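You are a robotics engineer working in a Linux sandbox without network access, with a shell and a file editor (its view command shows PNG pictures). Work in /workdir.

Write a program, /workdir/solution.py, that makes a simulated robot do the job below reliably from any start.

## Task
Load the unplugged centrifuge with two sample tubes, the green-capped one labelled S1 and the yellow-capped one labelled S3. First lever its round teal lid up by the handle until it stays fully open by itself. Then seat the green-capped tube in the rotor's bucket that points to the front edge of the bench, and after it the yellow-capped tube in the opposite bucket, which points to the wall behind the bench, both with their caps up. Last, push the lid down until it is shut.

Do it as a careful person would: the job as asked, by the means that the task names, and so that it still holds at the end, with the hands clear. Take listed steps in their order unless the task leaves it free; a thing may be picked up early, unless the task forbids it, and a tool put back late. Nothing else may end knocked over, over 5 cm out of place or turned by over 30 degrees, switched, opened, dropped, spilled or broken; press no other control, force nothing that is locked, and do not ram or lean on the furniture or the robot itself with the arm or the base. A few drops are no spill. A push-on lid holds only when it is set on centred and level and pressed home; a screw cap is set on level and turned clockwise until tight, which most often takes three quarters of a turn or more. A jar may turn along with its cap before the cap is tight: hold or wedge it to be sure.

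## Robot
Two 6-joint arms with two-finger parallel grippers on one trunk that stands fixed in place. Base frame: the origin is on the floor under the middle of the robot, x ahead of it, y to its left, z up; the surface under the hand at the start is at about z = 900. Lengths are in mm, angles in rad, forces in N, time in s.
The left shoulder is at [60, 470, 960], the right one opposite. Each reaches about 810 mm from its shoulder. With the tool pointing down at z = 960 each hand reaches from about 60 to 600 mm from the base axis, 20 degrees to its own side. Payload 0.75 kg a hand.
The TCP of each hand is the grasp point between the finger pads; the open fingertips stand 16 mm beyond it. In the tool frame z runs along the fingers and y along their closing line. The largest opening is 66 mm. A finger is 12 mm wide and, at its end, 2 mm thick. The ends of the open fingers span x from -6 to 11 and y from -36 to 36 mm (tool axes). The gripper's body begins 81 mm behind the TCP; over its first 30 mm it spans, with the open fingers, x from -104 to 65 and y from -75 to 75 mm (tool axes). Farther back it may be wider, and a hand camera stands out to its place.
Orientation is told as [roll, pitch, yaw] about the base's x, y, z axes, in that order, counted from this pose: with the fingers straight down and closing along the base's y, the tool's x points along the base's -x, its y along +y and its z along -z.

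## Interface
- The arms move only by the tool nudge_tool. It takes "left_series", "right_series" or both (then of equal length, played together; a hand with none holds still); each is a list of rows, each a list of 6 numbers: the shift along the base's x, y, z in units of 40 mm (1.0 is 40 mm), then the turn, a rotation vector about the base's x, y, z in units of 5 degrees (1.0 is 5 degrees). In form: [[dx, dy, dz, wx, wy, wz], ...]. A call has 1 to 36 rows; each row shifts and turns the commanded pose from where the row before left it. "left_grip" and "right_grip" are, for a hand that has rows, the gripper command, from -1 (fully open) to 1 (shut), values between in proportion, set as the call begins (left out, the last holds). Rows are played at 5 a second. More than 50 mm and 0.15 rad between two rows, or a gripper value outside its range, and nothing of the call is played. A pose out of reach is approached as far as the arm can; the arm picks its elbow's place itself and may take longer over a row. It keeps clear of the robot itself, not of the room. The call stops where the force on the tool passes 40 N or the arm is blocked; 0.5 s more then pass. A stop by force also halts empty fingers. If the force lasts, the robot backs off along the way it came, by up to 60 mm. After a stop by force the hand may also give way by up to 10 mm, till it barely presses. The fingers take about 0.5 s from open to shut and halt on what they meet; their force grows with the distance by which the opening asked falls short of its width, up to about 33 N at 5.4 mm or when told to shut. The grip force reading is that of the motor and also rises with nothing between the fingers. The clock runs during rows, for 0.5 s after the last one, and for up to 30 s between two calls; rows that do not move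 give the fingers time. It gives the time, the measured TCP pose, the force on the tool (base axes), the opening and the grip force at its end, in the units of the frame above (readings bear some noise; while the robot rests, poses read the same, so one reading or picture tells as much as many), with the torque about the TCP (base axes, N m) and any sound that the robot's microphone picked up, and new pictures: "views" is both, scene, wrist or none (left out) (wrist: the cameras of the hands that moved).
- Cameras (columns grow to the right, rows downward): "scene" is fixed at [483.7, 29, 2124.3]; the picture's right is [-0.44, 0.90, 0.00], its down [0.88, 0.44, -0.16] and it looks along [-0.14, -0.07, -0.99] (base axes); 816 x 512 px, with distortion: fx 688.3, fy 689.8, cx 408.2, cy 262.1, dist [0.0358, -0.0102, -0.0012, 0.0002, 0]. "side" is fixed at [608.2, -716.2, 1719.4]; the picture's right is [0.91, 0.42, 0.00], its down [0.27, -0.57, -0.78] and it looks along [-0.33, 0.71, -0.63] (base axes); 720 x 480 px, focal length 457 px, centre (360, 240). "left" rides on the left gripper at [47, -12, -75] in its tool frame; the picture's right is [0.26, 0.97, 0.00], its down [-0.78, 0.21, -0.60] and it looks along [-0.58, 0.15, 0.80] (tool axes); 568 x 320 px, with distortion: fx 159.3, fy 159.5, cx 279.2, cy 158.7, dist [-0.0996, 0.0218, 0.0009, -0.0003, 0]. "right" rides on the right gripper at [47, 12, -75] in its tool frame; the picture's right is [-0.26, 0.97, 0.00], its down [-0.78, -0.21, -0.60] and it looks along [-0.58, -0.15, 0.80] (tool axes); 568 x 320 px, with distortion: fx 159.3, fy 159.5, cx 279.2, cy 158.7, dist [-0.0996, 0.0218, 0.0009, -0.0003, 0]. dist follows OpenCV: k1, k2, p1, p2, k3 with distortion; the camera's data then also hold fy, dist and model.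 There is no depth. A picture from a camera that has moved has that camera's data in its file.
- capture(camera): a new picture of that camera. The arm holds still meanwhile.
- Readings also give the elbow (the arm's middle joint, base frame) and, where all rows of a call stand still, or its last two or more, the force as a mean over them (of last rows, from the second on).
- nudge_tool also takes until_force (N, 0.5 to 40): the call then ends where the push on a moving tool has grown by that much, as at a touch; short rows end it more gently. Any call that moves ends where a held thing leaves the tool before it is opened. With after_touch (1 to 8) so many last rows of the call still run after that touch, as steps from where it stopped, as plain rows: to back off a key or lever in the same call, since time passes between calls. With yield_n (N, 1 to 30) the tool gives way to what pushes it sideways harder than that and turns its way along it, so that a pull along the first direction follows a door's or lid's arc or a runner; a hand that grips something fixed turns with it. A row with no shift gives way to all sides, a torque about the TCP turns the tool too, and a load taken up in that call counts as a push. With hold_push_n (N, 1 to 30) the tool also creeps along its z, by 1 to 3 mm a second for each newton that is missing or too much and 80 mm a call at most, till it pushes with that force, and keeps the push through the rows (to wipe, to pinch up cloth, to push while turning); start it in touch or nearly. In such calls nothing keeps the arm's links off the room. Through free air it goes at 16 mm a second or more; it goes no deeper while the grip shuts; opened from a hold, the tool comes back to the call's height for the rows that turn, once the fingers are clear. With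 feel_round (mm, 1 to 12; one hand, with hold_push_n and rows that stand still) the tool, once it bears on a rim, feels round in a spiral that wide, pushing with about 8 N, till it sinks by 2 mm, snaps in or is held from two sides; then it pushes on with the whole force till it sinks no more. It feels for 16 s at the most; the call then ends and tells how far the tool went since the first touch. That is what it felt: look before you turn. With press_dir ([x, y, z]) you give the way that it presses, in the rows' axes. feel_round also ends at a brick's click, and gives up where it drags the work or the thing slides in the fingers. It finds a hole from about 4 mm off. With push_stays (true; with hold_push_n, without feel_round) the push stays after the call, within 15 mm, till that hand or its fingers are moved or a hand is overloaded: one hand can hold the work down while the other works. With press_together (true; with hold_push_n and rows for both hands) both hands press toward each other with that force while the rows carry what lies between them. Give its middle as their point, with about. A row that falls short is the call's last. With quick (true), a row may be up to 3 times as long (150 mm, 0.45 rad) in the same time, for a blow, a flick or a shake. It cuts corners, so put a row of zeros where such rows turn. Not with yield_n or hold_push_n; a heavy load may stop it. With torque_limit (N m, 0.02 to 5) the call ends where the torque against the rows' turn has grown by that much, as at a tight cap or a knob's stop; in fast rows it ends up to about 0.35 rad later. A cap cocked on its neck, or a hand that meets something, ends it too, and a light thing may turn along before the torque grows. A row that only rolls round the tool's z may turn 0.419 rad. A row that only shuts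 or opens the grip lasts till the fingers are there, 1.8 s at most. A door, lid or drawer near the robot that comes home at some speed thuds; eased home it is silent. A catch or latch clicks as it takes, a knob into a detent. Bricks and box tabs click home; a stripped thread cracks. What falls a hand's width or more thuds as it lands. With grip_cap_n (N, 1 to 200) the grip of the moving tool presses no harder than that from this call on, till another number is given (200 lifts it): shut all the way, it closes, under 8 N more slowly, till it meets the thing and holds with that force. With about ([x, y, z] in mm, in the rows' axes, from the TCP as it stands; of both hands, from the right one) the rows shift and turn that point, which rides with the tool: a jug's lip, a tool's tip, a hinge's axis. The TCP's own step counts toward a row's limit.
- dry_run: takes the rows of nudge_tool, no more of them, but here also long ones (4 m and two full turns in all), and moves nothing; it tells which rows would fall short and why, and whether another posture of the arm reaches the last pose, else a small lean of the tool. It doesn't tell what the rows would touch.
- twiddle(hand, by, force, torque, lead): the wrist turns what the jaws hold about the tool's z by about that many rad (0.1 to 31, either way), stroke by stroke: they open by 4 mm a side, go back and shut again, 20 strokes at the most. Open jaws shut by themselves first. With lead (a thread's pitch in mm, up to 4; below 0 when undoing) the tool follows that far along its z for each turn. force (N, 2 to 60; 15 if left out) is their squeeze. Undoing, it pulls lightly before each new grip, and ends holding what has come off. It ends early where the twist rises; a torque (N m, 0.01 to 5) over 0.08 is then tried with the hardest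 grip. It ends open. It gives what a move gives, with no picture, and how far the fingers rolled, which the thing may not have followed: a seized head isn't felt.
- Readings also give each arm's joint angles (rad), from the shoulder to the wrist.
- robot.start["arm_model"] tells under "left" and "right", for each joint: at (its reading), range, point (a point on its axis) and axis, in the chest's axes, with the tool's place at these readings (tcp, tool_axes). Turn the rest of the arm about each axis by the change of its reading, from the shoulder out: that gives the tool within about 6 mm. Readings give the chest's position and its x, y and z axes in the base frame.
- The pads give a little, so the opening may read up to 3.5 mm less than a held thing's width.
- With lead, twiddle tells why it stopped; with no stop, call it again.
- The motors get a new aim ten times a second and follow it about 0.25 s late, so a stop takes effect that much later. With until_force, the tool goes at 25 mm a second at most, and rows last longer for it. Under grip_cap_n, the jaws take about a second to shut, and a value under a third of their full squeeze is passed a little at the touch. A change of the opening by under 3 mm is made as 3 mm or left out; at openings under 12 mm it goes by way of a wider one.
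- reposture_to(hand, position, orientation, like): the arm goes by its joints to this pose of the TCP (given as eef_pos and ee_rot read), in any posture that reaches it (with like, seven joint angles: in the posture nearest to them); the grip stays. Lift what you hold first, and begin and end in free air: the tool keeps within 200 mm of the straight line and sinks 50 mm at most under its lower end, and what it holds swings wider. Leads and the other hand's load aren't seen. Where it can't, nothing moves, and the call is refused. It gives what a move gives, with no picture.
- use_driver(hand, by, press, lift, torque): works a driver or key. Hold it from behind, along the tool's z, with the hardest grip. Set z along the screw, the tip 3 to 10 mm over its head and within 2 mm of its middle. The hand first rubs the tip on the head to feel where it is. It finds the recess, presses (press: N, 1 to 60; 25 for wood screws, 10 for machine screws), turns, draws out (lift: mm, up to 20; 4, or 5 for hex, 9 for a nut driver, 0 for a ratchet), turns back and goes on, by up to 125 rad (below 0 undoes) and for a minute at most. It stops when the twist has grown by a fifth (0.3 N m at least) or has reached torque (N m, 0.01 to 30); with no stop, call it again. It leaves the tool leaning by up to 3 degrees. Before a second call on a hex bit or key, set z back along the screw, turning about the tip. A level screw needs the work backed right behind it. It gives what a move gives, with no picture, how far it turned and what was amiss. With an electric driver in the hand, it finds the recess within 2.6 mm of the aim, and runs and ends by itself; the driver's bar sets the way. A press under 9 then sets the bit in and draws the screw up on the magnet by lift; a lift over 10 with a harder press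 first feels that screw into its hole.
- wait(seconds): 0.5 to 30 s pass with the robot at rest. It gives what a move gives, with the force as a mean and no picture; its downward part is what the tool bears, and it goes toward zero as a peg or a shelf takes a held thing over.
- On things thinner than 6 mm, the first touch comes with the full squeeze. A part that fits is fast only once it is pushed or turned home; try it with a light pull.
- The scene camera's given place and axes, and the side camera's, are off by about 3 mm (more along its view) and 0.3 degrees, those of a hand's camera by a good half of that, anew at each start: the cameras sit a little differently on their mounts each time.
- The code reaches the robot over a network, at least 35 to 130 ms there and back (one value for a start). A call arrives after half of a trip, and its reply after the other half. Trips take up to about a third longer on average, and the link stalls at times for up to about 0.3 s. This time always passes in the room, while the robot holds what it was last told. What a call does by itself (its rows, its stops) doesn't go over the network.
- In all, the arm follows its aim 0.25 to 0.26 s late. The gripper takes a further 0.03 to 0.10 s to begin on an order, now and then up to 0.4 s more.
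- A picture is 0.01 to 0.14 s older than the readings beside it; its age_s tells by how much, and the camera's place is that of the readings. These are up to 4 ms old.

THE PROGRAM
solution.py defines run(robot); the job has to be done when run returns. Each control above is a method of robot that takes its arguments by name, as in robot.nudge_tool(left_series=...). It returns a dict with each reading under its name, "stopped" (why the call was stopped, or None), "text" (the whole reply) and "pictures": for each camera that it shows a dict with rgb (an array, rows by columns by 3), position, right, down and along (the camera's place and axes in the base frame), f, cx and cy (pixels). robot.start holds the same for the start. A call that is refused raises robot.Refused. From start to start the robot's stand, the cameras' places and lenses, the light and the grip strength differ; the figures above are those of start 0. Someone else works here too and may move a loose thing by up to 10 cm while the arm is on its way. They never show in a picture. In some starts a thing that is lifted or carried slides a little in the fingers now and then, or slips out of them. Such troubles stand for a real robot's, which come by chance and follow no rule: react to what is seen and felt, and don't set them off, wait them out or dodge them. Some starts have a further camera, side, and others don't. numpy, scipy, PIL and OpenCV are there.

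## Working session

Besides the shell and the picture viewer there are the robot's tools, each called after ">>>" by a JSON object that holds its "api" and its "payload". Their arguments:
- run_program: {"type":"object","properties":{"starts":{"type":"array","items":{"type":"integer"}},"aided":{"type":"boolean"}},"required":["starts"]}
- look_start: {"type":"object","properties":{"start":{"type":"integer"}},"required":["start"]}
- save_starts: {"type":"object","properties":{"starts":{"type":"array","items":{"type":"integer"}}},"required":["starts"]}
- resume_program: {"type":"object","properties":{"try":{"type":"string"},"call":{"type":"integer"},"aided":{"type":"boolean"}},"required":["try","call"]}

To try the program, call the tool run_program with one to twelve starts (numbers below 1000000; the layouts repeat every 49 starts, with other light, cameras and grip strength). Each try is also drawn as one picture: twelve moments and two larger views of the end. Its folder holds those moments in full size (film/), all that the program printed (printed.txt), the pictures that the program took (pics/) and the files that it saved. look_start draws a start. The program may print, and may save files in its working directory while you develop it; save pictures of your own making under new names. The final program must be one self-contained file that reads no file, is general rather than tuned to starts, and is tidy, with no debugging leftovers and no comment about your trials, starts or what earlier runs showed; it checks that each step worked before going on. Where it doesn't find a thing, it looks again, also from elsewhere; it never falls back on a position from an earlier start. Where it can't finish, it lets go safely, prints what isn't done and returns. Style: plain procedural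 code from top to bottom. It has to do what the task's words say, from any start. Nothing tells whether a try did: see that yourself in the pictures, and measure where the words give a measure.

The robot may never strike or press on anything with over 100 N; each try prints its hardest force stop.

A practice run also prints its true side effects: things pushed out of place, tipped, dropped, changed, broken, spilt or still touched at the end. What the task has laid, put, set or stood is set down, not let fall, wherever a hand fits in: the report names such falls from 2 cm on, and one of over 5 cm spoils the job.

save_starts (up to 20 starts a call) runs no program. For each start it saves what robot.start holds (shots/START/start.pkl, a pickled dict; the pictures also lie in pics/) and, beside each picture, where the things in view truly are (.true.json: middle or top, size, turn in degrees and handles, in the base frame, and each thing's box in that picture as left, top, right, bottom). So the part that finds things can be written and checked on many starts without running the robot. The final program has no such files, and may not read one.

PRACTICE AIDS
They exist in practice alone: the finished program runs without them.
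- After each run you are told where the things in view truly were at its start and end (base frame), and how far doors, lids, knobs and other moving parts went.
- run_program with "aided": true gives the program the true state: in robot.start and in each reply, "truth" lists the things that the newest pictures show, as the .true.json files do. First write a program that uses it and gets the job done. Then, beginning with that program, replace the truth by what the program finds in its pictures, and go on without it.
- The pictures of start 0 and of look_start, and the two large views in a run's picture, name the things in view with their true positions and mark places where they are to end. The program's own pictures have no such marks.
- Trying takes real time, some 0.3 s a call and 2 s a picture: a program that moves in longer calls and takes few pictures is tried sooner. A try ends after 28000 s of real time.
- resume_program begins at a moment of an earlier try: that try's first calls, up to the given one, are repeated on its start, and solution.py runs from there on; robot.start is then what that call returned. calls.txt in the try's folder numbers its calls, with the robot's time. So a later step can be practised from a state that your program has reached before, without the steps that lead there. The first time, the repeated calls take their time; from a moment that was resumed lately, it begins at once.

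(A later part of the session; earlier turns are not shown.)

```bash
cd /workdir && cat src/h_tubes.py src/i_run.py
```

```text
# ---------------------------------------------------------------- the tubes
# Only the right hand reaches the stand and only the left one both buckets, so each tube is handed over.
# An arm's "hold" is the pose of its tube in the tool's frame.

BODY_HOLD = 44.0                    # how far from its cap the right hand takes a tube
TIP_CLEARANCE = 2.0
TUBE_GRIP = 25
SEATED = BUCKET_FLOOR - BUCKET_TOP
STEEPEST_HOLD = np.radians(38)
STEP_SPREAD = np.diag(np.repeat([0.4, 0.001], 3))    # how much a hand's error may change in a small step


def holding(arm):
    return TUBE_RADIUS < arm["opening"] < 2 * CAP_RADIUS + 3


def check_hold(arm, view, outline, tube):
    """Notes how the tube lies in the fingers. Tells whether it is seen there."""
    if not holding(arm):
        return False
    hold, share = fit_gripped_tube(view, outline, tube["colour"], arm["hold"])
    DBG and gripped(arm, view, outline, tube, hold, share)
    if share > 0.35:
        arm["hold"] = hold
    return share > 0.35


def centred(hold):
    """The hold once the closing fingers have brought the tube to their middle."""
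    return pose_along(hold[:3, 3] * [1, 0, 1], hold[:3, 2] * [1, 0, 1], Y)


def body_hold(tilt):
    """The hold on a lying tube that is taken from above, with the tool tilted toward its foot."""
    way = X * np.cos(tilt) - Z * np.sin(tilt)
    depth = FINGER_TIP - (TUBE_RADIUS - TIP_CLEARANCE - 6 * abs(np.sin(tilt))) / np.cos(tilt)
    return pose_along([PAD[0], 0, depth] + BODY_HOLD * way, way, Y)


def cap_hold(tilt):
    """The hold on a tube that hangs upright by its cap from a tool with that tilt."""
    return pose_along(PAD, -X * np.sin(tilt) - Z * np.cos(tilt), Y)


def hover_over(arm, tube):
    """Brings the hand above the place where the tube lies. Tells whether it has seen the stand as expected."""
    on_stand = over_stand(tube["stand"], apply(tube["lying"], -BODY_HOLD * Z))
    above = inverse(arm["hold"]) @ pose([-15, 0, -90])
    swing(arm, (tube["lying"] if on_stand else lying(apply(tube["stand"], [-45, 0, 40]), np.pi)) @ above)
    arm["doubt"] = max(arm["doubt"], 0.7)
    seen = locate_hand(arm, look(arm), stand_outline, tube["stand"], 0.45)
    if seen and not on_stand:
        swing(arm, tube["lying"] @ above)
    return seen


def pick_tube(arm, tube):
    """Takes the lying tube by its body and lifts it. Tells whether the hand has it."""
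    holds = [body_hold(tilt) for tilt in np.radians([12, 16, 20, 24, 28, 6, 0, -6, -12])]
    arm["hold"] = min(holds, key=lambda hold: max(stretch(arm, tube["lying"] @ inverse(hold)), 565))
    grip(arm, FULL_OPENING)
    if stretch(arm, tube["lying"] @ inverse(arm["hold"])) > WRIST_REACH - 5 or not hover_over(arm, tube):
        return False
    for distance in (35, 8, 0):
        view = look(arm)
        beside_tube = hiding(view, placed(inverse(arm["pose"]) @ tube["lying"], tube_solids()))
        locate_hand(arm, beside_tube, stand_outline, tube["stand"], 0.45)
        tube["lying"], share = fit_lying_tube(moved_view(view, arm["pose"]), tube["colour"], tube["lying"],
                                              1.5 + 0.1 * distance, 2)
        grasp = backed(tube["lying"] @ inverse(arm["hold"]), distance)
        if share < 0.3:
            slide(arm, raised(arm["pose"], 40))
            return False
        if distance == 8:
            grip(arm, 36)
        if distance > 0:
            settle(arm, grasp, 8, 1.5 + 0.1 * distance)
    home_in(arm, grasp, 0.9)
    grip(arm, 0, TUBE_GRIP)
    DBG(arm, grasp, 'gripped')
    arm["hold"] = centred(inverse(arm["pose"]) @ tube["lying"])
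    withdraw(arm, backed(raised(arm["pose"], 30), 50))
    return holding(arm)


def put_back(arm, tube):
    """Lays the tube down where it was taken from."""
    hover_over(arm, tube)
    check_hold(arm, look(arm), tube_outline, tube)
    settle(arm, raised(tube["lying"] @ inverse(arm["hold"]), 10), 8, 2)
    home_in(arm, raised(tube["lying"] @ inverse(arm["hold"]), 1.5), 1.5)
    grip(arm, 36)
    withdraw(arm, backed(arm["pose"], 70))


def upright(machine, side, height):
    """The pose of a tube with its foot so far above the mouth of the bucket on that side (-1 front, 1 back).
    It is turned so that the wrist which holds it stays off the open lid."""
    cap = apply(machine["rotor"], [side * BUCKET_ORBIT, 0, BUCKET_TOP + height - TUBE_FOOT])
    return pose_along(cap, Z, heading(bearing(machine["body"][:3, 1]) - np.radians(20)))


def seating_hold(arm, machine, side):
    """The hold on the cap with the steepest tool that reaches the bucket at ease."""
    holds = [cap_hold(STEEPEST_HOLD + more) for more in np.radians(np.arange(0, 19, 2))]
    return min(holds, key=lambda hold: max(stretch(arm, upright(machine, side, SEATED) @ inverse(hold)), 550))


def taking_pose(arm, machine, shift=0):
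    place = apply(machine["body"], [-70 - shift, -140 - shift, 230])
    return leaning(place, bearing(place - arm["shoulder"]), np.radians(68), np.radians(45))


def giving_pose(right, left, distance=0):
    """The right tool's pose with its tube so far ahead of its place in the left hand."""
    return backed(left["pose"], -distance) @ left["hold"] @ inverse(right["hold"])


def meet(right, left, machine):
    """Brings the left hand beside the centrifuge, where the right one reaches it at ease."""
    giving = left["hold"] @ inverse(right["hold"])
    poses = [taking_pose(left, machine, shift) for shift in (0, 10, 20, 30, 40)]
    swing(left, min(poses, key=lambda tool: max(stretch(left, tool), stretch(right, tool @ giving), 565)))


def offer_tube(right, left, tube):
    """Brings the cap of the right hand's tube between the open left fingers. Tells whether it is there."""
    swing(right, giving_pose(right, left, 65))
    for distance, doubt in ((25, 10), (0, 4), (0, 2), (0, 2), (0, 2), (0, 2), (0, 2)):
        check_hold(right, look(right), tube_outline, tube)
        guess = inverse(left["pose"]) @ right["pose"] @ right["hold"]
        offered, share = fit_offered_tube(look(left), tube["colour"], guess, doubt)
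        if share < 0.3 or not holding(right):
            return False
        believe(right, left["pose"] @ offered @ inverse(right["hold"]))
        goal, miss = giving_pose(right, left, distance), length(offered[:3, 3] - PAD)
        DBG(right, goal, 'miss %.1f' % miss)
        if miss < 1.7:
            left["hold"] = centred(offered)
            break
        elif miss < 6:
            creep(right, goal, right["hold"][:3, 3])
        else:
            settle(right, goal, 8, 1 + 0.1 * distance, right["hold"][:3, 3])
    return miss < 6


def hand_over(right, left, machine, tube):
    """Passes the tube from the right hand to the left one, which takes it by the cap."""
    left["hold"] = seating_hold(left, machine, tube["side"])
    grip(left, 50)
    meet(right, left, machine)
    if offer_tube(right, left, tube):
        grip(left, 0, TUBE_GRIP)
    DBG(left, None, 'gripped')
    if holding(left):
        grip(right, 40)
        withdraw(right, right["pose"] @ pose([-45, 0, -45]))
    else:
        grip(left, 50)
        withdraw(right, giving_pose(right, left, 65))


def hand_back(right, left, machine, tube):
    """Takes the tube from the left hand into the right one again."""
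    right["hold"] = pose(-3 * Z) @ body_hold(np.radians(12))
    grip(right, FULL_OPENING)
    meet(right, left, machine)
    check_hold(left, look(left), hanging_tube_outline, tube)
    swing(right, giving_pose(right, left) @ pose([-45, 0, -45]))
    for distance, doubt in ((35, 6), (12, 2)):
        settle(right, giving_pose(right, left) @ pose([-distance / 3, 0, -distance]), 8, 3)
        left_fingers = placed(inverse(right["pose"]) @ left["pose"], finger_solids(left["opening"]))
        guess = inverse(right["pose"]) @ left["pose"] @ left["hold"]
        offered, share = fit_offered_tube(hiding(look(right), left_fingers), tube["colour"], guess, doubt)
        if share > 0.35:
            believe(right, left["pose"] @ left["hold"] @ inverse(offered))
    grip(right, 40)
    settle(right, giving_pose(right, left), 8, 1.5)
    grip(right, 0, TUBE_GRIP)
    DBG(right, None, 'taken back')
    grip(left if holding(right) else right, 50)
    withdraw(right, giving_pose(right, left, 65))


def look_into_chamber(arm, machine, spread):
    """Corrects the hand's pose and the rotor's angle by the hand's picture of the chamber. Gives that picture."""
    view = look(arm)
    beside_tube = hiding(view, placed(arm["hold"], tube_solids()), 2)

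    def state(values):
        return displaced(arm["pose"], spread @ values[:6]), machine["rotor"] @ pose(0, turn(values[6] * Z))

    def outlines(values):
        tool, rotor = state(values)
        return [chamber_outline(seen_from(rotor, moved_view(beside_tube, tool)))]

    fit = fit_outlines(outlines, [1] * 6 + [0.03], 3)
    if fit["share"] < 0.35:
        return None
    tool, machine["rotor"] = state(fit["values"])
    believe(arm, tool)
    return view


def foot_offset(arm, machine, tube):
    """Where the held tube's foot is from the middle of its bucket's mouth."""
    return apply(arm["pose"] @ arm["hold"], TUBE_FOOT * Z) - apply(upright(machine, tube["side"], 0), TUBE_FOOT * Z)


def steer_foot(arm, machine, tube, offset):
    goal = pose(offset) @ upright(machine, tube["side"], 0) @ inverse(arm["hold"])
    creep(arm, goal, apply(arm["hold"], TUBE_FOOT * Z), 3)


def hangs_well(arm, machine, tube, view):
    """Whether the fingers hold the cap so that they can take the tube all the way down."""
    if view is None or not check_hold(arm, view, hanging_tube_outline, tube):
        return False
    slip = inverse(seating_hold(arm, machine, tube["side"])) @ arm["hold"]
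    return arm["opening"] > 2 * TUBE_RADIUS and length(slip[:3, 3]) < 6 and length(slip[:2, 2]) < 0.11


def line_up(arm, machine, tube, aim):
    """Steers the tube's foot to just above that spot of the bucket's mouth. Tells whether it is there."""
    for _ in range(10):
        offset = foot_offset(arm, machine, tube)
        steer_foot(arm, machine, tube, aim + 5 * Z if offset[2] > aim[2] + 1.5 else offset + 7 * Z)
        view = look_into_chamber(arm, machine, STEP_SPREAD)
        if foot_offset(arm, machine, tube)[2] > aim[2] + 1.5:
            if not hangs_well(arm, machine, tube, view):
                break
            miss = foot_offset(arm, machine, tube) - aim
            DBG(arm, None, 'line %s' % miss)
            if length(miss[:2]) < 1.4 and miss[2] < 10:
                return True
    return False


def push_in(arm, machine, tube, aim):
    """Lowers the tube for as long as it goes down. Gives the height of its foot above the bucket's mouth."""
    height = aim[2] + 4
    while height > SEATED + 5:
        steer_foot(arm, machine, tube, [aim[0], aim[1], max(height - 12, SEATED + 2)])
        look_into_chamber(arm, machine, STEP_SPREAD)
        before, height = height, foot_offset(arm, machine, tube)[2]
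        DBG(arm, None, 'push %s' % foot_offset(arm, machine, tube))
        if height > min(before - 3, aim[2] - 2):
            break
    return height


def inside_bucket(arm, machine, tube):
    """Whether the part of the lowered tube that can be seen points into the bucket."""
    mouth = inverse(arm["pose"]) @ upright(machine, tube["side"], TUBE_FOOT)
    view = hiding(look(arm), placed(mouth, [drum(BUCKET_RADII[1], SEATED, 0)]))
    check_hold(arm, view, hanging_tube_outline, tube)
    return length(foot_offset(arm, machine, tube)[:2]) < BUCKET_RADII[1]


def lower_tube(arm, machine, tube):
    """Takes the tube from above the bucket down into it. Where it meets the rim, it is lifted and tried again."""
    learnt = np.zeros(3)
    for ahead, aside in ((0, 0), (0, 0), (0, 0), (1.3, 0), (-1.3, 0), (0, 1.3), (0, -1.3), (2.6, 0), (-2.6, 0)):
        aim = learnt + upright(machine, tube["side"], 0)[:3, :2] @ [ahead, aside]
        if not line_up(arm, machine, tube, aim):
            return False
        joints, sag, hold = arm["joints"], arm["sag"], arm["hold"]
        height = push_in(arm, machine, tube, aim)
        if height < SEATED / 2 and inside_bucket(arm, machine, tube):
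            return True
        if abs(height) < 4:
            # The height of the touch shows how far off the tube's foot is along the camera's line of sight.
            sight = arm["pose"][:3, :3] @ (apply(hold, TUBE_FOOT * Z) - arm["mount"][:3, 3])
            learnt += 0.4 * (height - learnt[2]) * sight / sight[2]
        arm["sag"], arm["hold"] = sag, hold
        drive(arm, np.linspace(arm["joints"], joints, 5)[1:])
    return False


def tube_seated(view, machine, tube):
    """Whether the picture shows the tube's cap where it is when the tube stands in its bucket."""
    cap = apply(upright(machine, tube["side"], SEATED), drum(0.6 * CAP_RADIUS, -2, 2))
    mask = coloured(view, tube["colour"]).astype(np.uint8)
    DBG and print('    seated', sample(mask, project(view, cap)[0][None], cv2.INTER_NEAREST).mean())
    return sample(mask, project(view, cap)[0][None], cv2.INTER_NEAREST).mean() > 0.6


def seat_tube(arm, machine, tube):
    """Stands the tube in its bucket, or keeps it if that can't be done. Tells whether it is seen to stand there."""
    overview = upright(machine, -1, 80) @ inverse(cap_hold(STEEPEST_HOLD + 0.2))
    withdraw(arm, raised(arm["pose"], 25))
    slide(arm, overview)
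    if not hangs_well(arm, machine, tube, look_into_chamber(arm, machine, hand_spread(arm))):
        return False
    above = upright(machine, tube["side"], 30) @ inverse(arm["hold"])
    slide(arm, above)
    settle(arm, raised(above, -15), 8, 3, apply(arm["hold"], TUBE_FOOT * Z))
    if hangs_well(arm, machine, tube, look_into_chamber(arm, machine, 4 * STEP_SPREAD)):
        if lower_tube(arm, machine, tube):
            grip(arm, 32)
    creep(arm, raised(arm["pose"], 20), PAD, 4)
    withdraw(arm, above)
    seated = not holding(arm) and tube_seated(moved_view(look(arm), arm["pose"]), machine, tube)
    withdraw(arm, overview)
    return seated


def load_tube(right, left, machine, tube):
    """Takes the tube from where it lies to its bucket, anew from wherever it is if a step fails."""
    for _ in range(8):
        if not holding(right) and not holding(left):
            swing(right, right["tool"])
            if not survey_tube(right, tube):
                return False
            if not pick_tube(right, tube):
                continue
        if holding(left):
            hand_back(right, left, machine, tube)
        if holding(right):
            hand_over(right, left, machine, tube)
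        if holding(right):
            put_back(right, tube)
        swing(right, right["tool"])
        seated = holding(left) and seat_tube(left, machine, tube)
        if not holding(left):
            swing(left, backed(taking_pose(left, machine), 150))
            if tube_seated(scene_view(left["robot"]), machine, tube) or seated:
                return True
    return False


def set_down(right, left, machine, tube):
    """Lays a tube that is still in a hand back where it was found."""
    if holding(left):
        hand_back(right, left, machine, tube)
    if holding(right):
        put_back(right, tube)
        swing(right, right["tool"])

# ---------------------------------------------------------------- the job

def attempt(robot, step, *arguments):
    """Takes a step and tells whether it worked."""
    try:
        return step(*arguments)
    except (RuntimeError, robot.Refused) as trouble:
        print("Stopped:", trouble)
        return False


def do_job(robot, undone):
    """Takes the steps in their order and strikes each from the list once it has been checked."""
    left, right, machine = make_arm(robot, "left"), make_arm(robot, "right"), {}
    if not attempt(robot, open_lid, left, machine):
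        return
    undone.pop(0)
    for tube in ({"colour": "green", "side": -1}, {"colour": "yellow", "side": 1}):
        DBG and checkpoint(tube["colour"], L=left, R=right, M=machine)
        if not attempt(robot, load_tube, right, left, machine, tube):
            attempt(robot, set_down, right, left, machine, tube)
            return
        undone.pop(0)
    DBG and checkpoint('shut', L=left, R=right, M=machine)
    if attempt(robot, shut_lid, left, machine):
        undone.pop(0)


def run(robot):
    undone = ["open the lid", "seat the green-capped tube", "seat the yellow-capped tube", "shut the lid"]
    do_job(robot, undone)
    print("Not done: " + ", ".join(undone) if undone else "Done: both tubes are seated and the lid is shut.")
```

```bash
cd /workdir && cat src/a_geometry.py src/b_vision.py
```

```text
import cv2
import numpy as np
from scipy.spatial.transform import Rotation

X, Y, Z = np.eye(3)


# ---------------------------------------------------------------- geometry

def unit(v):
    v = np.asarray(v, float)
    return v / np.maximum(np.linalg.norm(v, axis=-1, keepdims=True), 1e-9)


def length(v):
    return float(np.linalg.norm(v))


def turn(vector):
    return cv2.Rodrigues(np.array(vector, float))[0]


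def turn_vector(matrix):
    return Rotation.from_matrix(matrix).as_rotvec()


def turn_between(a, b):
    """The rotation vector of the shortest turn from direction a to direction b."""
    axis = np.cross(a, b)
    return unit(axis) * np.arctan2(length(axis), a @ b)


def pose(place, axes=np.eye(3)):
    result = np.eye(4)
    result[:3, :3], result[:3, 3] = axes, place
    return result


def pose_along(place, z, y):
    """The pose with that z axis and its y axis as near to y as can be."""
    z = unit(z)
    y = unit(y - z * (y @ z))
    return pose(place, np.column_stack([np.cross(y, z), y, z]))


def apply(frame, points):
    return np.asarray(points, float) @ frame[:3, :3].T + frame[:3, 3]


def inverse(frame):
    return pose(-frame[:3, :3].T @ frame[:3, 3], frame[:3, :3].T)


def motion(shift, rotation, pivot):
    """The rigid motion that turns about pivot and then shifts."""
    axes = turn(rotation)
    return pose(pivot - axes @ pivot + shift, axes)


def heading(angle):
    return np.array([np.cos(angle), np.sin(angle), 0.0])


def bearing(v):
    return float(np.arctan2(v[1], v[0]))


def wrapped(angle, period=2 * np.pi):
    return (angle + period / 2) % period - period / 2


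# ---------------------------------------------------------------- cameras

def make_view(picture):
    """A picture with its lens, its pose and an empty mask of hidden pixels."""
    axes = np.column_stack([picture["right"], picture["down"], picture["along"]])
    rgb = np.asarray(picture["rgb"], np.float32)
    return {"rgb": rgb,
            "pose": pose(picture["position"], Rotation.from_matrix(axes).as_matrix()),
            "focal": np.array([picture["f"], picture.get("fy", picture["f"])]),
            "centre": np.array([picture["cx"], picture["cy"]]),
            "dist": np.array(picture.get("dist", np.zeros(5)), float),
            "hidden": np.zeros(rgb.shape[:2], np.uint8)}


def scene_view(robot):
    return make_view(robot.capture(camera="scene")["pictures"]["scene"])


def moved_view(view, change):
    return dict(view, pose=change @ view["pose"])


def seen_from(frame, view):
    """The view in the coordinates of a thing that has that pose."""
    return moved_view(view, inverse(frame))


def eye(view):
    return view["pose"][:3, 3]


def project(view, points):
    """Pixels of the points, and which of them lie in front of the lens."""
    local = apply(inverse(view["pose"]), np.atleast_2d(points))
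    off_axis = np.hypot(local[:, 0], local[:, 1])
    depth = np.maximum(local[:, 2], np.maximum(off_axis / 2.6, 1e-3))
    x, y = local[:, 0] / depth, local[:, 1] / depth
    k1, k2, p1, p2, k3 = view["dist"]
    r2 = x * x + y * y
    gain = 1 + r2 * (k1 + r2 * (k2 + r2 * k3))
    bent = np.column_stack([x * gain + 2 * p1 * x * y + p2 * (r2 + 2 * x * x),
                            y * gain + p1 * (r2 + 2 * y * y) + 2 * p2 * x * y])
    return bent * view["focal"] + view["centre"], local[:, 2] >= depth


def rays(view, pixels):
    bent = (np.asarray(pixels, float).reshape(-1, 1, 2) - view["centre"]) / view["focal"]
    flat = cv2.undistortPointsIter(bent, np.eye(3), view["dist"], None, None, (3, 40, 1e-8)).reshape(-1, 2)
    return unit(np.column_stack([flat, np.ones(len(flat))])) @ view["pose"][:3, :3].T


def at_height(view, pixels, height):
    ways = rays(view, pixels)
    return eye(view) + ways * ((height - eye(view)[2]) / np.minimum(ways[:, 2], -1e-3))[:, None]


def sample(image, pixels, mode=cv2.INTER_LINEAR):
    """The image at a two-dimensional array of pixels."""
    return cv2.remap(image, pixels.astype(np.float32), None, mode, borderMode=cv2.BORDER_REPLICATE)


def in_sight(view, pixels):
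    """Which of a two-dimensional array of pixels are in the picture and not hidden."""
    rows, columns = view["hidden"].shape
    inside = (pixels.min(axis=-1) > 2) & (pixels[..., 0] < columns - 3) & (pixels[..., 1] < rows - 3)
    return inside & (sample(view["hidden"], pixels, cv2.INTER_NEAREST) == 0)


def hiding(view, solids, margin=3):
    """The view with the pixels hidden that convex solids (arrays of corners) cover."""
    hidden = view["hidden"].copy()
    for corners in solids:
        chords = np.linspace(corners[:, None], corners[None, :], 4).reshape(-1, 3)
        pixels, ahead = project(view, chords)
        if ahead.sum() > 2:
            hull = cv2.convexHull(np.round(pixels[ahead]).astype(np.int32))
            cv2.fillConvexPoly(hidden, hull, 1)
            cv2.polylines(hidden, [hull], True, 1, 2 * margin + 1)
    return dict(view, hidden=hidden)


# ---------------------------------------------------------------- fitting outlines to pictures
# An outline is an array with a row for each edge point: its place, its tangent, the way to the edge's outer
# side, the colour step from inner to outer side (ANY where it is not known) and its weight (0 where unseen).

EDGE_NOISE = 0.7
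ANY = np.zeros(3)
LIGHTER = unit([1, 1, 1])
REDDER = unit([1, -0.35, -0.65])
LESS = {"green": unit([0.8, -1, 0.2]), "yellow": unit([-0.45, -0.55, 1])}


def edge_points(places, tangent, outward, step, weight=1.0):
    edges = np.empty((len(places), 13))
    edges[:, :3], edges[:, 3:6], edges[:, 6:9], edges[:, 9:12], edges[:, 12] = places, tangent, outward, step, weight
    return edges


def circle_edges(centre, radius, count, step, weight=1.0):
    """A circle about an axis along z."""
    angles = (np.arange(count) + 0.5) * 2 * np.pi / count
    outward = np.column_stack([np.cos(angles), np.sin(angles), np.zeros(count)])
    return edge_points(centre + radius * outward, np.cross(Z, outward), outward, step, weight)


def rod_edges(start, end, radius, viewer, count, step, weight=1.0):
    """The two sides of a cylinder as they are seen from viewer."""
    start, end = np.asarray(start, float), np.asarray(end, float)
    axis = unit(end - start)
    toward = viewer - start - axis * ((viewer - start) @ axis)
    near = min(radius / max(length(toward), 1e-6), 1.0)
    sides = [near * unit(toward) + sign * np.sqrt(1 - near ** 2) * np.cross(axis, unit(toward)) for sign in (1, -1)]
    return np.vstack([edge_points(np.linspace(start, end, count) + radius * side, axis, side, step,
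                                  weight * (near < 0.9)) for side in sides])


def lathe_edges(profile, viewer, count, step):
    """The outline, seen from viewer, of a convex solid turned about z. Its profile lists (radius, height) upward."""
    corners = np.vstack([[0, profile[0][1]], profile, [0, profile[-1][1]]])
    normals = unit(np.diff(corners, axis=0))[:, ::-1] * [1, -1]
    rings = []
    for (radius, height), below, above in zip(profile, normals, normals[1:]):
        ring = circle_edges(height * Z, radius, count, step)
        faces = [ring[:, 6:9] * normal[0] + Z * normal[1] for normal in (below, above)]
        seen = [np.sum((viewer - ring[:, :3]) * face, axis=1) > 0 for face in faces]
        ring[:, 6:9], ring[:, 12] = faces[0] + faces[1], seen[0] != seen[1]
        rings.append(ring)
    return np.vstack(rings)


def traced(view, edges):
    """Pixels, outward normals and weights of an outline in a view."""
    pixels, ahead = project(view, edges[:, :3])
    along = unit(project(view, edges[:, :3] + 0.05 * edges[:, 3:6])[0] - pixels)
    normals = np.column_stack([along[:, 1], -along[:, 0]])
    outward = project(view, edges[:, :3] + 0.05 * edges[:, 6:9])[0] - pixels
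    normals[np.sum(normals * outward, axis=1) < 0] *= -1
    return pixels, normals, edges[:, 12] * ahead


def contrast(image, pixels, normals, steps, reach):
    """The relative colour step across each edge point (first axis) at several pixels (second axis)."""
    outer = sample(image, pixels + reach * normals[:, None])
    inner = sample(image, pixels - reach * normals[:, None])
    change = (outer - inner) / (0.5 * (outer + inner) + 40)
    expected = np.einsum("nmc,nc->nm", change, steps)
    return np.where(steps.any(axis=1)[:, None], expected, np.linalg.norm(change, axis=-1))


def linearised(outlines, values, spread):
    """For each view: itself, the traced outline, its colour steps and its pixels' change per spread."""
    base = outlines(values)
    varied = [outlines(values + 0.01 * spread * axis) for axis in np.eye(len(values))]
    result = []
    for index, (view, edges) in enumerate(base):
        pixels, normals, weights = traced(view, edges)
        slopes = np.stack([project(v[index][0], v[index][1][:, :3])[0] - pixels for v in varied], axis=-1) / 0.01
        keep = weights > 0
        if keep.any():
            result.append((view, pixels[keep], normals[keep], weights[keep], edges[keep, 9:12], slopes[keep]))
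    return result


def search_outlines(outlines, spread, values, first_blur, rng):
    """A coarse random search round the values for those at which the outlines lie on edges."""
    size, middle = len(spread), values / spread
    trials = middle + rng.normal(size=(2500, size)) * rng.uniform(0.3, 1.3, (2500, 1))
    for blur in np.geomspace(first_blur, 0.8, 5):
        score = -0.5 * np.sum(trials ** 2, axis=1)
        for view, pixels, normals, weights, steps, slopes in linearised(outlines, middle * spread, spread):
            tried = pixels[:, None] + np.swapaxes(slopes @ (trials - middle).T, 1, 2)
            found = contrast(cv2.GaussianBlur(view["rgb"], (0, 0), blur), tried, normals, steps, blur + 0.3)
            score += 0.5 * weights @ np.where(in_sight(view, tried), found / (np.abs(found) + 0.12), 0.2)
        best = trials[np.argsort(-score)[:30]]
        middle = best[0]
        jitter = rng.multivariate_normal(np.zeros(size), np.atleast_2d(np.cov(best.T)) + 1e-4 * np.eye(size), 1200)
        trials = np.vstack([best, best[rng.integers(30, size=1200)] + jitter * rng.uniform(0.1, 0.7, (1200, 1))])
    return middle * spread


def nearest_edges(view, pixels, normals, steps, reach):
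    """For each point, the offset along its normal to the best edge, and how clear that edge is (0 to 1)."""
    offsets = np.arange(-reach - 0.5, reach + 0.75, 0.5)
    tried = pixels[:, None] + offsets[:, None] * normals[:, None]
    colours = sample(view["rgb"], tried + 0.8 * normals[:, None], cv2.INTER_CUBIC)
    behind = sample(view["rgb"], tried - 0.8 * normals[:, None], cv2.INTER_CUBIC)
    change = (colours - behind) / (colours.mean(axis=1, keepdims=True) + 40)
    found = np.where(steps.any(axis=1)[:, None], np.einsum("nmc,nc->nm", change, steps),
                     np.linalg.norm(change, axis=-1))
    before, here, after = found[:, :-2], found[:, 1:-1], found[:, 2:]
    peaks = (here >= before) & (here > after) & (here > 0.03) & in_sight(view, tried)[:, 1:-1]
    clearness = peaks * here ** 2 / (here ** 2 + 0.08 ** 2)
    liking = clearness * np.abs(here) ** 0.3 * np.exp(-0.5 * (offsets[1:-1] / reach) ** 2)
    pick = np.arange(len(pixels)), np.argmax(liking, axis=1)
    bend = np.minimum(before[pick] - 2 * here[pick] + after[pick], -1e-6)
    fraction = np.clip(0.5 * (before[pick] - after[pick]) / bend, -0.5, 0.5)
    return offsets[1:-1][pick[1]] + 0.5 * fraction, clearness[pick]


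def refine_outlines(outlines, spread, values):
    """Robust least squares on the edges near the outlines, with the spread as a prior about zero."""
    size = len(spread)
    for reach, scale in ((3, 1.5), (2.5, 1.0), (2, 0.7), (1.5, 0.5), (1.5, 0.5)):
        slopes, offsets, weights, expected = [np.zeros((0, size))], [[]], [[]], 0.0
        for view, pixels, normals, weight, steps, slope in linearised(outlines, values, spread):
            offset, clearness = nearest_edges(view, pixels, normals, steps, reach)
            weight = weight * in_sight(view, pixels[None])[0]
            expected += weight.sum()
            slopes.append(np.einsum("nc,ncd->nd", normals, slope))
            offsets.append(offset)
            weights.append(weight * clearness)
        slopes, offsets, weights = np.vstack(slopes), np.concatenate(offsets), np.concatenate(weights)
        step = np.zeros(size)
        for _ in range(4):
            trust = weights / (1 + ((offsets - slopes @ step) / (2 * scale)) ** 2) ** 2
            information = (slopes.T * trust) @ slopes / EDGE_NOISE ** 2 + np.eye(size)
            step = np.linalg.solve(information, (slopes.T * trust) @ offsets / EDGE_NOISE ** 2 - values / spread)
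        values = values + step * spread
    return {"values": values, "covariance": np.linalg.inv(information) * np.outer(spread, spread),
            "support": trust.sum(), "share": trust.sum() / max(expected, 1.0),
            "score": trust.sum() - 0.25 * expected - np.sum((values / spread) ** 2)}


def fit_outlines(outlines, spread, searches=2):
    """The values for which outlines(values), a list of (view, outline), best matches the pictures."""
    spread = np.asarray(spread, float)
    rng = np.random.default_rng(1)
    best = refine_outlines(outlines, spread, np.zeros(len(spread)))
    for search in range(searches):
        guess = search_outlines(outlines, spread, best["values"] * (search % 3 == 2), 2.0 + 1.5 * (search % 2), rng)
        best = max(best, refine_outlines(outlines, spread, guess), key=lambda fit: fit["score"])
    return best


def match(view, edges):
    """How much of an outline has a clear edge close by."""
    pixels, normals, weights = traced(view, edges)
    offsets, clearness = nearest_edges(view, pixels, normals, edges[:, 9:12], 2.5)
    return weights @ (clearness / (1 + (offsets / 2) ** 2))
```

```bash
cd /workdir && cat src/d_shapes.py src/e_find.py src/f_search.py
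```

```text
# ---------------------------------------------------------------- the shapes of the things, each in its own frame

BENCH = 900.0
FULL_OPENING, FINGER_TIP = 66.0, 17.0
PAD = np.array([3.0, 0.0, 10.0])    # the middle of the finger pads in the tool's frame

# A finger, in the tool's frame and with y counted from its pad: its corners in the hand camera's picture.
FINGER_CORNERS = np.array([[19.8, 20.2, -34], [9.2, 0.2, 17], [-1.5, 0.5, 17], [-23.1, 5.1, -54]])
FINGER_HULL = np.array([[x, y, z] for xs, ys, z in (((-3, 9), (0, 2), 17), ((-17, 20), (5, 20), -34),
                                                    ((-23, 26), (5, 27), -54), ((-22, 22), (5, 45), -81))
                        for x in xs for y in ys])

# The stand: origin on the bench under its middle, y along its long side.
STAND_SIZE = np.array([78.0, 170.0, 30.0])
STAND_HOLES = [np.array([x, y, STAND_SIZE[2]]) for x in (-19, 19) for y in (-60, -20, 20, 60)]
HOLE_RADIUS, STAND_BEVEL = 9.0, 0.4

# A tube: origin in the middle of its cap, z from the foot to the cap.
CAP_RADIUS, CAP_HALF_HEIGHT, CAP_TOP_RADIUS = 9.5, 5.0, 9.2
CAP_PROFILE = [(CAP_RADIUS, -CAP_HALF_HEIGHT), (CAP_RADIUS, 3.8)]
TUBE_RADIUS, TUBE_FOOT, FOOT_RADII = 8.0, -61.5, (6.2, 7.2)
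LIQUID_RADIUS, LIQUID_END = 7.0, -53.0

# The centrifuge: origin on the bench under the rotor's axis, y toward the hinge. The lid's parts as when it is shut.
LID_RADIUS, LID_HEIGHT = 118.0, 163.2
LID_PROFILE = [(LID_RADIUS, 157.0), (LID_RADIUS, LID_HEIGHT), (100.0, 168.0), (40.0, 174.0)]
WINDOW_RADIUS, WINDOW_HEIGHT = 15.0, 175.0
HINGE = np.array([0.0, 134.0, 157.0])
HANDLE = np.array([0.0, -88.3, 201.0])
HANDLE_RADIUS, HANDLE_HALF_LENGTH = 4.7, 44.5
RIM_HEIGHT, RIM_RADIUS, GASKET_RADII = 152.8, 99.7, (105.2, 111.9)
BUCKET_ORBIT, BUCKET_RADII, BUCKET_TOP, BUCKET_FLOOR = 55.0, (9.0, 12.0), 111.5, 80.0


def box(low, high):
    return np.array([[x, y, z] for x in (low[0], high[0]) for y in (low[1], high[1]) for z in (low[2], high[2])], float)


def drum(radius, low, high):
    return np.array([radius * heading(a) + z * Z for a in np.arange(12) * np.pi / 6 for z in (low, high)])


def placed(frame, solids):
    return [apply(frame, corners) for corners in solids]


def finger_solids(opening):
    return [(FINGER_HULL + opening / 2 * Y) * [1, side, 1] for side in (1, -1)]


def tube_solids():
    return [drum(CAP_RADIUS, -CAP_HALF_HEIGHT, CAP_HALF_HEIGHT), drum(TUBE_RADIUS, TUBE_FOOT, 0)]


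def lid_solids():
    return [drum(LID_RADIUS + 3, HINGE[2], LID_HEIGHT)]


def lid_turn(angle):
    return motion(0, -angle * X, HINGE)


def finger_outline(view):
    edges = []
    for start, end, outward, count in zip(FINGER_CORNERS, FINGER_CORNERS[1:], (X + Y, Z - Y, -X - Y), (12, 6, 14)):
        places = np.linspace(start, end, count + 2)[1:-1] + FULL_OPENING / 2 * Y
        for mirror in (np.ones(3), X - Y + Z):
            edges.append(edge_points(places * mirror, unit(end - start) * mirror, outward * mirror, LIGHTER))
    return view, np.vstack(edges)


def stand_outline(view):
    edges = [circle_edges(hole, HOLE_RADIUS, 12, LIGHTER) for hole in STAND_HOLES]
    for outward in (X, Y, -X, -Y):
        along = np.cross(Z, outward)
        side = STAND_SIZE * (outward / 2 + np.outer(np.linspace(-0.45, 0.45, 12), along))
        if (eye(view) - side[0]) @ outward > 0:
            edges.append(edge_points(side, along, outward - Z, -REDDER, 0.3))
        else:
            edges.append(edge_points(side + STAND_SIZE * Z - STAND_BEVEL * (outward + Z), along, outward + Z, -REDDER))
    return view, np.vstack(edges)


def cap_edges(viewer, colour, count):
    top_seen = unit(viewer)[2] > 0.2
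    rims = lathe_edges(CAP_PROFILE, viewer, count, LESS[colour])
    rims[:, 12] *= (rims[:, 2] < 0) | (not top_seen)
    return np.vstack([rims, circle_edges(CAP_HALF_HEIGHT * Z, CAP_TOP_RADIUS, 24, ANY, top_seen),
                      rod_edges(-4 * Z, 4 * Z, CAP_RADIUS, viewer, 5, LESS[colour])])


def lower_end_edges(radius, height, viewer, step):
    return lathe_edges([(radius, height), (TUBE_RADIUS, 0)], viewer, 24, step)[:24]


def tube_outline(view, colour):
    viewer = eye(view)
    return view, np.vstack([cap_edges(viewer, colour, 24), lower_end_edges(FOOT_RADII[1], TUBE_FOOT, viewer, ANY),
                            rod_edges(-8 * Z, (TUBE_FOOT + 4) * Z, TUBE_RADIUS, viewer, 16, ANY)])


def hanging_tube_outline(view, colour):
    """A tube as the hand sees it that holds its cap: the end of its liquid shows more than its foot."""
    viewer = eye(view)
    liquid = lower_end_edges(LIQUID_RADIUS, LIQUID_END, viewer, -LIGHTER)
    liquid[:, 12] *= 1.5 * (liquid[:, 6:9] @ unit(viewer * [1, 1, 0]) > 0.5)
    return view, np.vstack([cap_edges(viewer, colour, 36), lower_end_edges(FOOT_RADII[0], TUBE_FOOT, viewer, LIGHTER),
                            liquid, rod_edges(-8 * Z, (TUBE_FOOT + 4) * Z, TUBE_RADIUS, viewer, 16, ANY, 0.7)])


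def handle_outline(view):
    viewer, ends = eye(view), [HANDLE + side * HANDLE_HALF_LENGTH * X for side in (-1, 1)]
    edges = np.vstack([rod_edges(end - 8 * Z, end - 26 * Z, HANDLE_RADIUS, viewer, 6, LIGHTER) for end in ends]
                      + [rod_edges(ends[0] + 8 * X, ends[1] - 8 * X, HANDLE_RADIUS, viewer, 14, ANY)])
    edges[:, 12] *= viewer[2] > LID_HEIGHT
    return view, edges


def lid_outline(view):
    window = circle_edges(WINDOW_HEIGHT * Z, WINDOW_RADIUS, 16, REDDER, eye(view)[2] > WINDOW_HEIGHT)
    return view, np.vstack([handle_outline(view)[1], lathe_edges(LID_PROFILE, eye(view), 90, REDDER), window])


def seen_over_rim(viewer, points):
    crossing = points + (viewer - points) * ((RIM_HEIGHT - points[:, 2:]) / (viewer[2] - points[:, 2:]))
    return (np.hypot(crossing[:, 0], crossing[:, 1]) < RIM_RADIUS - 2) | (points[:, 2] > RIM_HEIGHT)


def chamber_outline(view):
    """The gasket and the four buckets, in the rotor's frame."""
    viewer, edges = eye(view), []
    for quarter in range(4):
        top = BUCKET_ORBIT * heading(quarter * np.pi / 2) + BUCKET_TOP * Z
        far_rim = circle_edges(top, BUCKET_RADII[1], 24, LIGHTER)
        far_rim[:, 12] = np.sum((viewer - far_rim[:, :3]) * far_rim[:, 6:9], axis=1) < 0.15 * length(viewer - top)
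        edges += [far_rim, circle_edges(top, BUCKET_RADII[0], 20, LIGHTER),
                  rod_edges(top - 2 * Z, top - 25 * Z, BUCKET_RADII[1], viewer, 6, LIGHTER)]
    buckets = np.vstack(edges)
    buckets[:, 12] *= seen_over_rim(viewer, buckets[:, :3])
    return view, np.vstack([buckets, circle_edges(RIM_HEIGHT * Z, GASKET_RADII[0], 72, -LIGHTER),
                            circle_edges(RIM_HEIGHT * Z, GASKET_RADII[1], 72, LIGHTER)])

# ---------------------------------------------------------------- finding things in a picture

HUES = {"teal": (165, 205), "orange": (18, 56), "green": (100, 165), "yellow": (43, 75)}


def coloured(view, colour):
    """The mask of the pixels of that colour, once the picture's colour cast is taken out."""
    rgb = cv2.GaussianBlur(view["rgb"], (0, 0), 0.8)
    plain = np.vstack([rgb[(rgb.max(axis=2) < 245) & (rgb.min(axis=2) > 0.6 * rgb.max(axis=2) + 5)], np.ones(3)])
    cast = np.median(plain / plain.mean(axis=1, keepdims=True), axis=0).astype(np.float32)
    hue, saturation, value = cv2.split(cv2.cvtColor(rgb / cast, cv2.COLOR_RGB2HSV))
    low, high = HUES[colour]
    return (hue > low) & (hue < high) & (saturation > 0.28) & (value > 25) & (view["hidden"] == 0)


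def patches(view, colour, height):
    """The patches of a colour, largest first, each as points at that height."""
    mask = cv2.morphologyEx(coloured(view, colour).astype(np.uint8), cv2.MORPH_OPEN, np.ones((3, 3)))
    mask = cv2.morphologyEx(mask, cv2.MORPH_CLOSE, np.ones((7, 7)))
    contours = sorted(cv2.findContours(mask, cv2.RETR_EXTERNAL, cv2.CHAIN_APPROX_NONE)[0], key=cv2.contourArea)
    return [at_height(view, contour, height)[:, :2].astype(np.float32) for contour in contours[:-5:-1]]


def on_bench(place, angle):
    return pose([place[0], place[1], BENCH], turn(angle * Z))


def fit_on_bench(view, outline, guess, spread):
    """The pose of a thing that stands on the bench near guess, and the share of its outline that is seen."""
    def moved(values):
        return guess @ pose([values[0], values[1], 0], turn(values[2] * Z))

    fit = fit_outlines(lambda values: [outline(seen_from(moved(values), view))], spread)
    return moved(fit["values"]), fit["share"]


def find_centrifuge(view):
    """The pose of the centrifuge with its lid shut, or None."""
    for points in patches(view, "teal", BENCH + LID_HEIGHT):
        middle, radius = cv2.minEnclosingCircle(points)
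        if 0.8 < radius / LID_RADIUS < 1.4:
            found, _ = fit_on_bench(view, lid_outline, on_bench(middle, 0), [12, 12, 1e-3])
            turned = [found @ pose(0, turn(angle * Z)) for angle in np.radians(np.arange(-180, 180, 4))]
            found = max(turned, key=lambda guess: match(*handle_outline(seen_from(guess, view))))
            found, share = fit_on_bench(view, lid_outline, found, [3, 3, 0.08])
            if share > 0.3:
                return found
    return None


def likely_lid_angle(view, body):
    angles = np.radians(np.arange(0, 101, 2))
    return max(angles, key=lambda angle: match(*lid_outline(seen_from(body @ lid_turn(angle), view))))


def fit_centrifuge(view, guess, shift):
    """The state, near guess, of the centrifuge's body, lid and rotor, and the share of their outlines that is seen."""
    beside_lid = hiding(view, placed(guess["body"] @ lid_turn(guess["lid"]), lid_solids()))

    def state(values):
        slid = [values[0], values[1], 0, 0, 0]
        return {"body": displaced(guess["body"], np.r_[slid, values[2]]), "lid": guess["lid"] + values[3],
                "rotor": displaced(guess["rotor"], np.r_[slid, values[4]])}

    def outlines(values):
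        now = state(values)
        return [lid_outline(seen_from(now["body"] @ lid_turn(now["lid"]), view)),
                chamber_outline(seen_from(now["rotor"], beside_lid))]

    fit = fit_outlines(outlines, [shift, shift, 0.05, 0.08, 0.2], 3 + shift // 6)
    return state(fit["values"]), fit["share"]


def refind_centrifuge(view, machine, lid_angles, shift=6):
    """Updates the state of the centrifuge, whose lid is near one of those angles. Tells whether it was seen."""
    fits = [fit_centrifuge(view, dict(machine, lid=angle), shift) for angle in lid_angles]
    state, share = max(fits, key=lambda entry: entry[1])
    if share > 0.42:
        machine.update(state)
    return share > 0.42


def find_stand(view):
    for points in patches(view, "orange", BENCH + STAND_SIZE[2]):
        middle, (width, depth), degrees = cv2.minAreaRect(points)
        if 0.7 < max(width, depth) / STAND_SIZE[1] < 1.4:
            angle = wrapped(np.radians(degrees + 90 * (width > depth)), np.pi)
            found, share = fit_on_bench(view, stand_outline, on_bench(middle, angle), [6, 6, 0.06])
            if share > 0.4:
                return found
    return None


def cap_spots(view, colour, distance):
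    """The pixels that look most like the middle of a cap of that colour so far away, best first."""
    size = CAP_RADIUS * view["focal"][0] / distance
    greenness = view["rgb"] @ unit([-0.55, 1, -0.45]) / (view["rgb"].mean(axis=2) + 30)
    strength = (greenness * coloured(view, colour)).astype(np.float32)
    spots = cv2.GaussianBlur(strength, (0, 0), 0.5 * size) - 1.2 * cv2.GaussianBlur(strength, (0, 0), 1.2 * size)
    rows, columns = np.nonzero((spots == cv2.dilate(spots, np.ones((9, 9)))) & (spots > 0.015))
    return np.column_stack([columns, rows])[np.argsort(-spots[rows, columns])]


def lying(place, angle):
    """The pose of a lying tube whose cap is at that place and points that way."""
    return pose_along(place, heading(angle), heading(angle - np.pi / 2))


def over_stand(stand, point):
    return bool(np.all(np.abs(apply(inverse(stand), point)[:2]) < STAND_SIZE[:2] / 2))


def fit_lying_tube(view, colour, guess, shift, searches):
    def moved(values):
        return motion([values[0], values[1], 0], values[2] * Z, guess[:3, 3]) @ guess

    fit = fit_outlines(lambda values: [tube_outline(seen_from(moved(values), view), colour)],
                       [shift, shift, 0.08], searches)
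    return moved(fit["values"]), fit["share"]


def find_lying_tube(view, colour, stand, within=350):
    """The pose of the tube of that colour on the stand or on the bench round it, or None."""
    guesses = []
    for pixel in cap_spots(view, colour, length(eye(view) - stand[:3, 3]))[:8]:
        for support in (0, STAND_SIZE[2]):
            cap = at_height(view, pixel, BENCH + support + TUBE_RADIUS)[0]
            tubes = [lying(cap, angle) for angle in np.radians(np.arange(0, 360, 4))]
            tubes = [tube for tube in tubes if over_stand(stand, apply(tube, TUBE_FOOT / 2 * Z)) == (support > 0)]
            if length(cap - stand[:3, 3]) < within:
                guesses += [(match(*tube_outline(seen_from(tube, view), colour)), tube) for tube in tubes]
    fits = [fit_lying_tube(view, colour, guess, 2, 0) for _, guess in sorted(guesses, key=lambda entry: -entry[0])[:8]]
    return max(fits + [(None, 0.35)], key=lambda entry: entry[1])[0]


def fit_offered_tube(view, colour, guess, shift):
    """The pose, near guess, of a tube that the other hand holds, and the share of its outline that is seen."""
    def moved(values):
        return guess @ pose(values[:3], turn([values[3], values[4], 0]))

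    fit = fit_outlines(lambda values: [tube_outline(seen_from(moved(values), view), colour)],
                       [shift, shift, shift, 0.06, 0.06], 4)
    return moved(fit["values"]), fit["share"]


def fit_gripped_tube(view, outline, colour, guess):
    """The same for a tube in the camera's own hand, which may have slid along and turned between the pads."""
    pivot, spread = apply(inverse(guess), PAD), np.array([3, 1.5, 4, 0.04, 0.25])

    def moved(values):
        return guess @ motion(values[:3], [values[3], values[4], 0], pivot)

    def best_from(starts):
        return max((refine_outlines(lambda values: [outline(seen_from(moved(values), view), colour)], spread, start)
                    for start in starts), key=lambda fit: fit["score"])

    fit = best_from(np.array([0, 0, slid, 0, turned]) for slid in (-4, 0, 4) for turned in np.linspace(-0.45, 0.45, 13))
    for _ in range(2):
        fit = best_from(fit["values"] + [0, 0, slid, 0, turned]
                        for slid, turned in ((0, 0), (-3, 0), (3, 0), (0, -0.12), (0, -0.06), (0, 0.06), (0, 0.12)))
    return moved(fit["values"]), fit["share"]

# ---------------------------------------------------------------- looking for things

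def bench_views(arm, roam):
    """Pictures of the bench, one after the other: from the fixed cameras, then from the hand."""
    robot = arm["robot"]
    yield scene_view(robot)
    if "side" in robot.start["pictures"]:
        yield make_view(robot.capture(camera="side")["pictures"]["side"])
    for angle in np.radians([20, 45] if roam else []):
        way = -np.sign(arm["shoulder"][1]) * angle
        swing(arm, leaning(arm["shoulder"] + 350 * heading(way) + 240 * Z, way, np.radians(35)))
        grip(arm, FULL_OPENING)
        yield moved_view(look(arm), arm["pose"])
    yield scene_view(robot)


def survey_centrifuge(arm, machine):
    """Finds the centrifuge, where it was or elsewhere, and notes its state in machine."""
    for view in bench_views(arm, not machine):
        if machine and (refind_centrifuge(view, machine, [machine["lid"], likely_lid_angle(view, machine["body"])])
                        or machine["lid"] > 0.1 and refind_centrifuge(view, machine, [machine["lid"]], 50)):
            return True
        body = find_centrifuge(view)
        if body is not None:
            machine.update(body=body, rotor=body, lid=0.0)
            return True
    return False


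def survey_tube(arm, tube):
    """Finds the stand and the lying tube, and notes their poses in tube."""
    for view in bench_views(arm, True):
        stand = find_stand(view)
        if stand is not None:
            tube["stand"] = stand
        tube["lying"] = find_lying_tube(view, tube["colour"], tube["stand"]) if "stand" in tube else None
        if tube["lying"] is not None:
            return True
    return False
```

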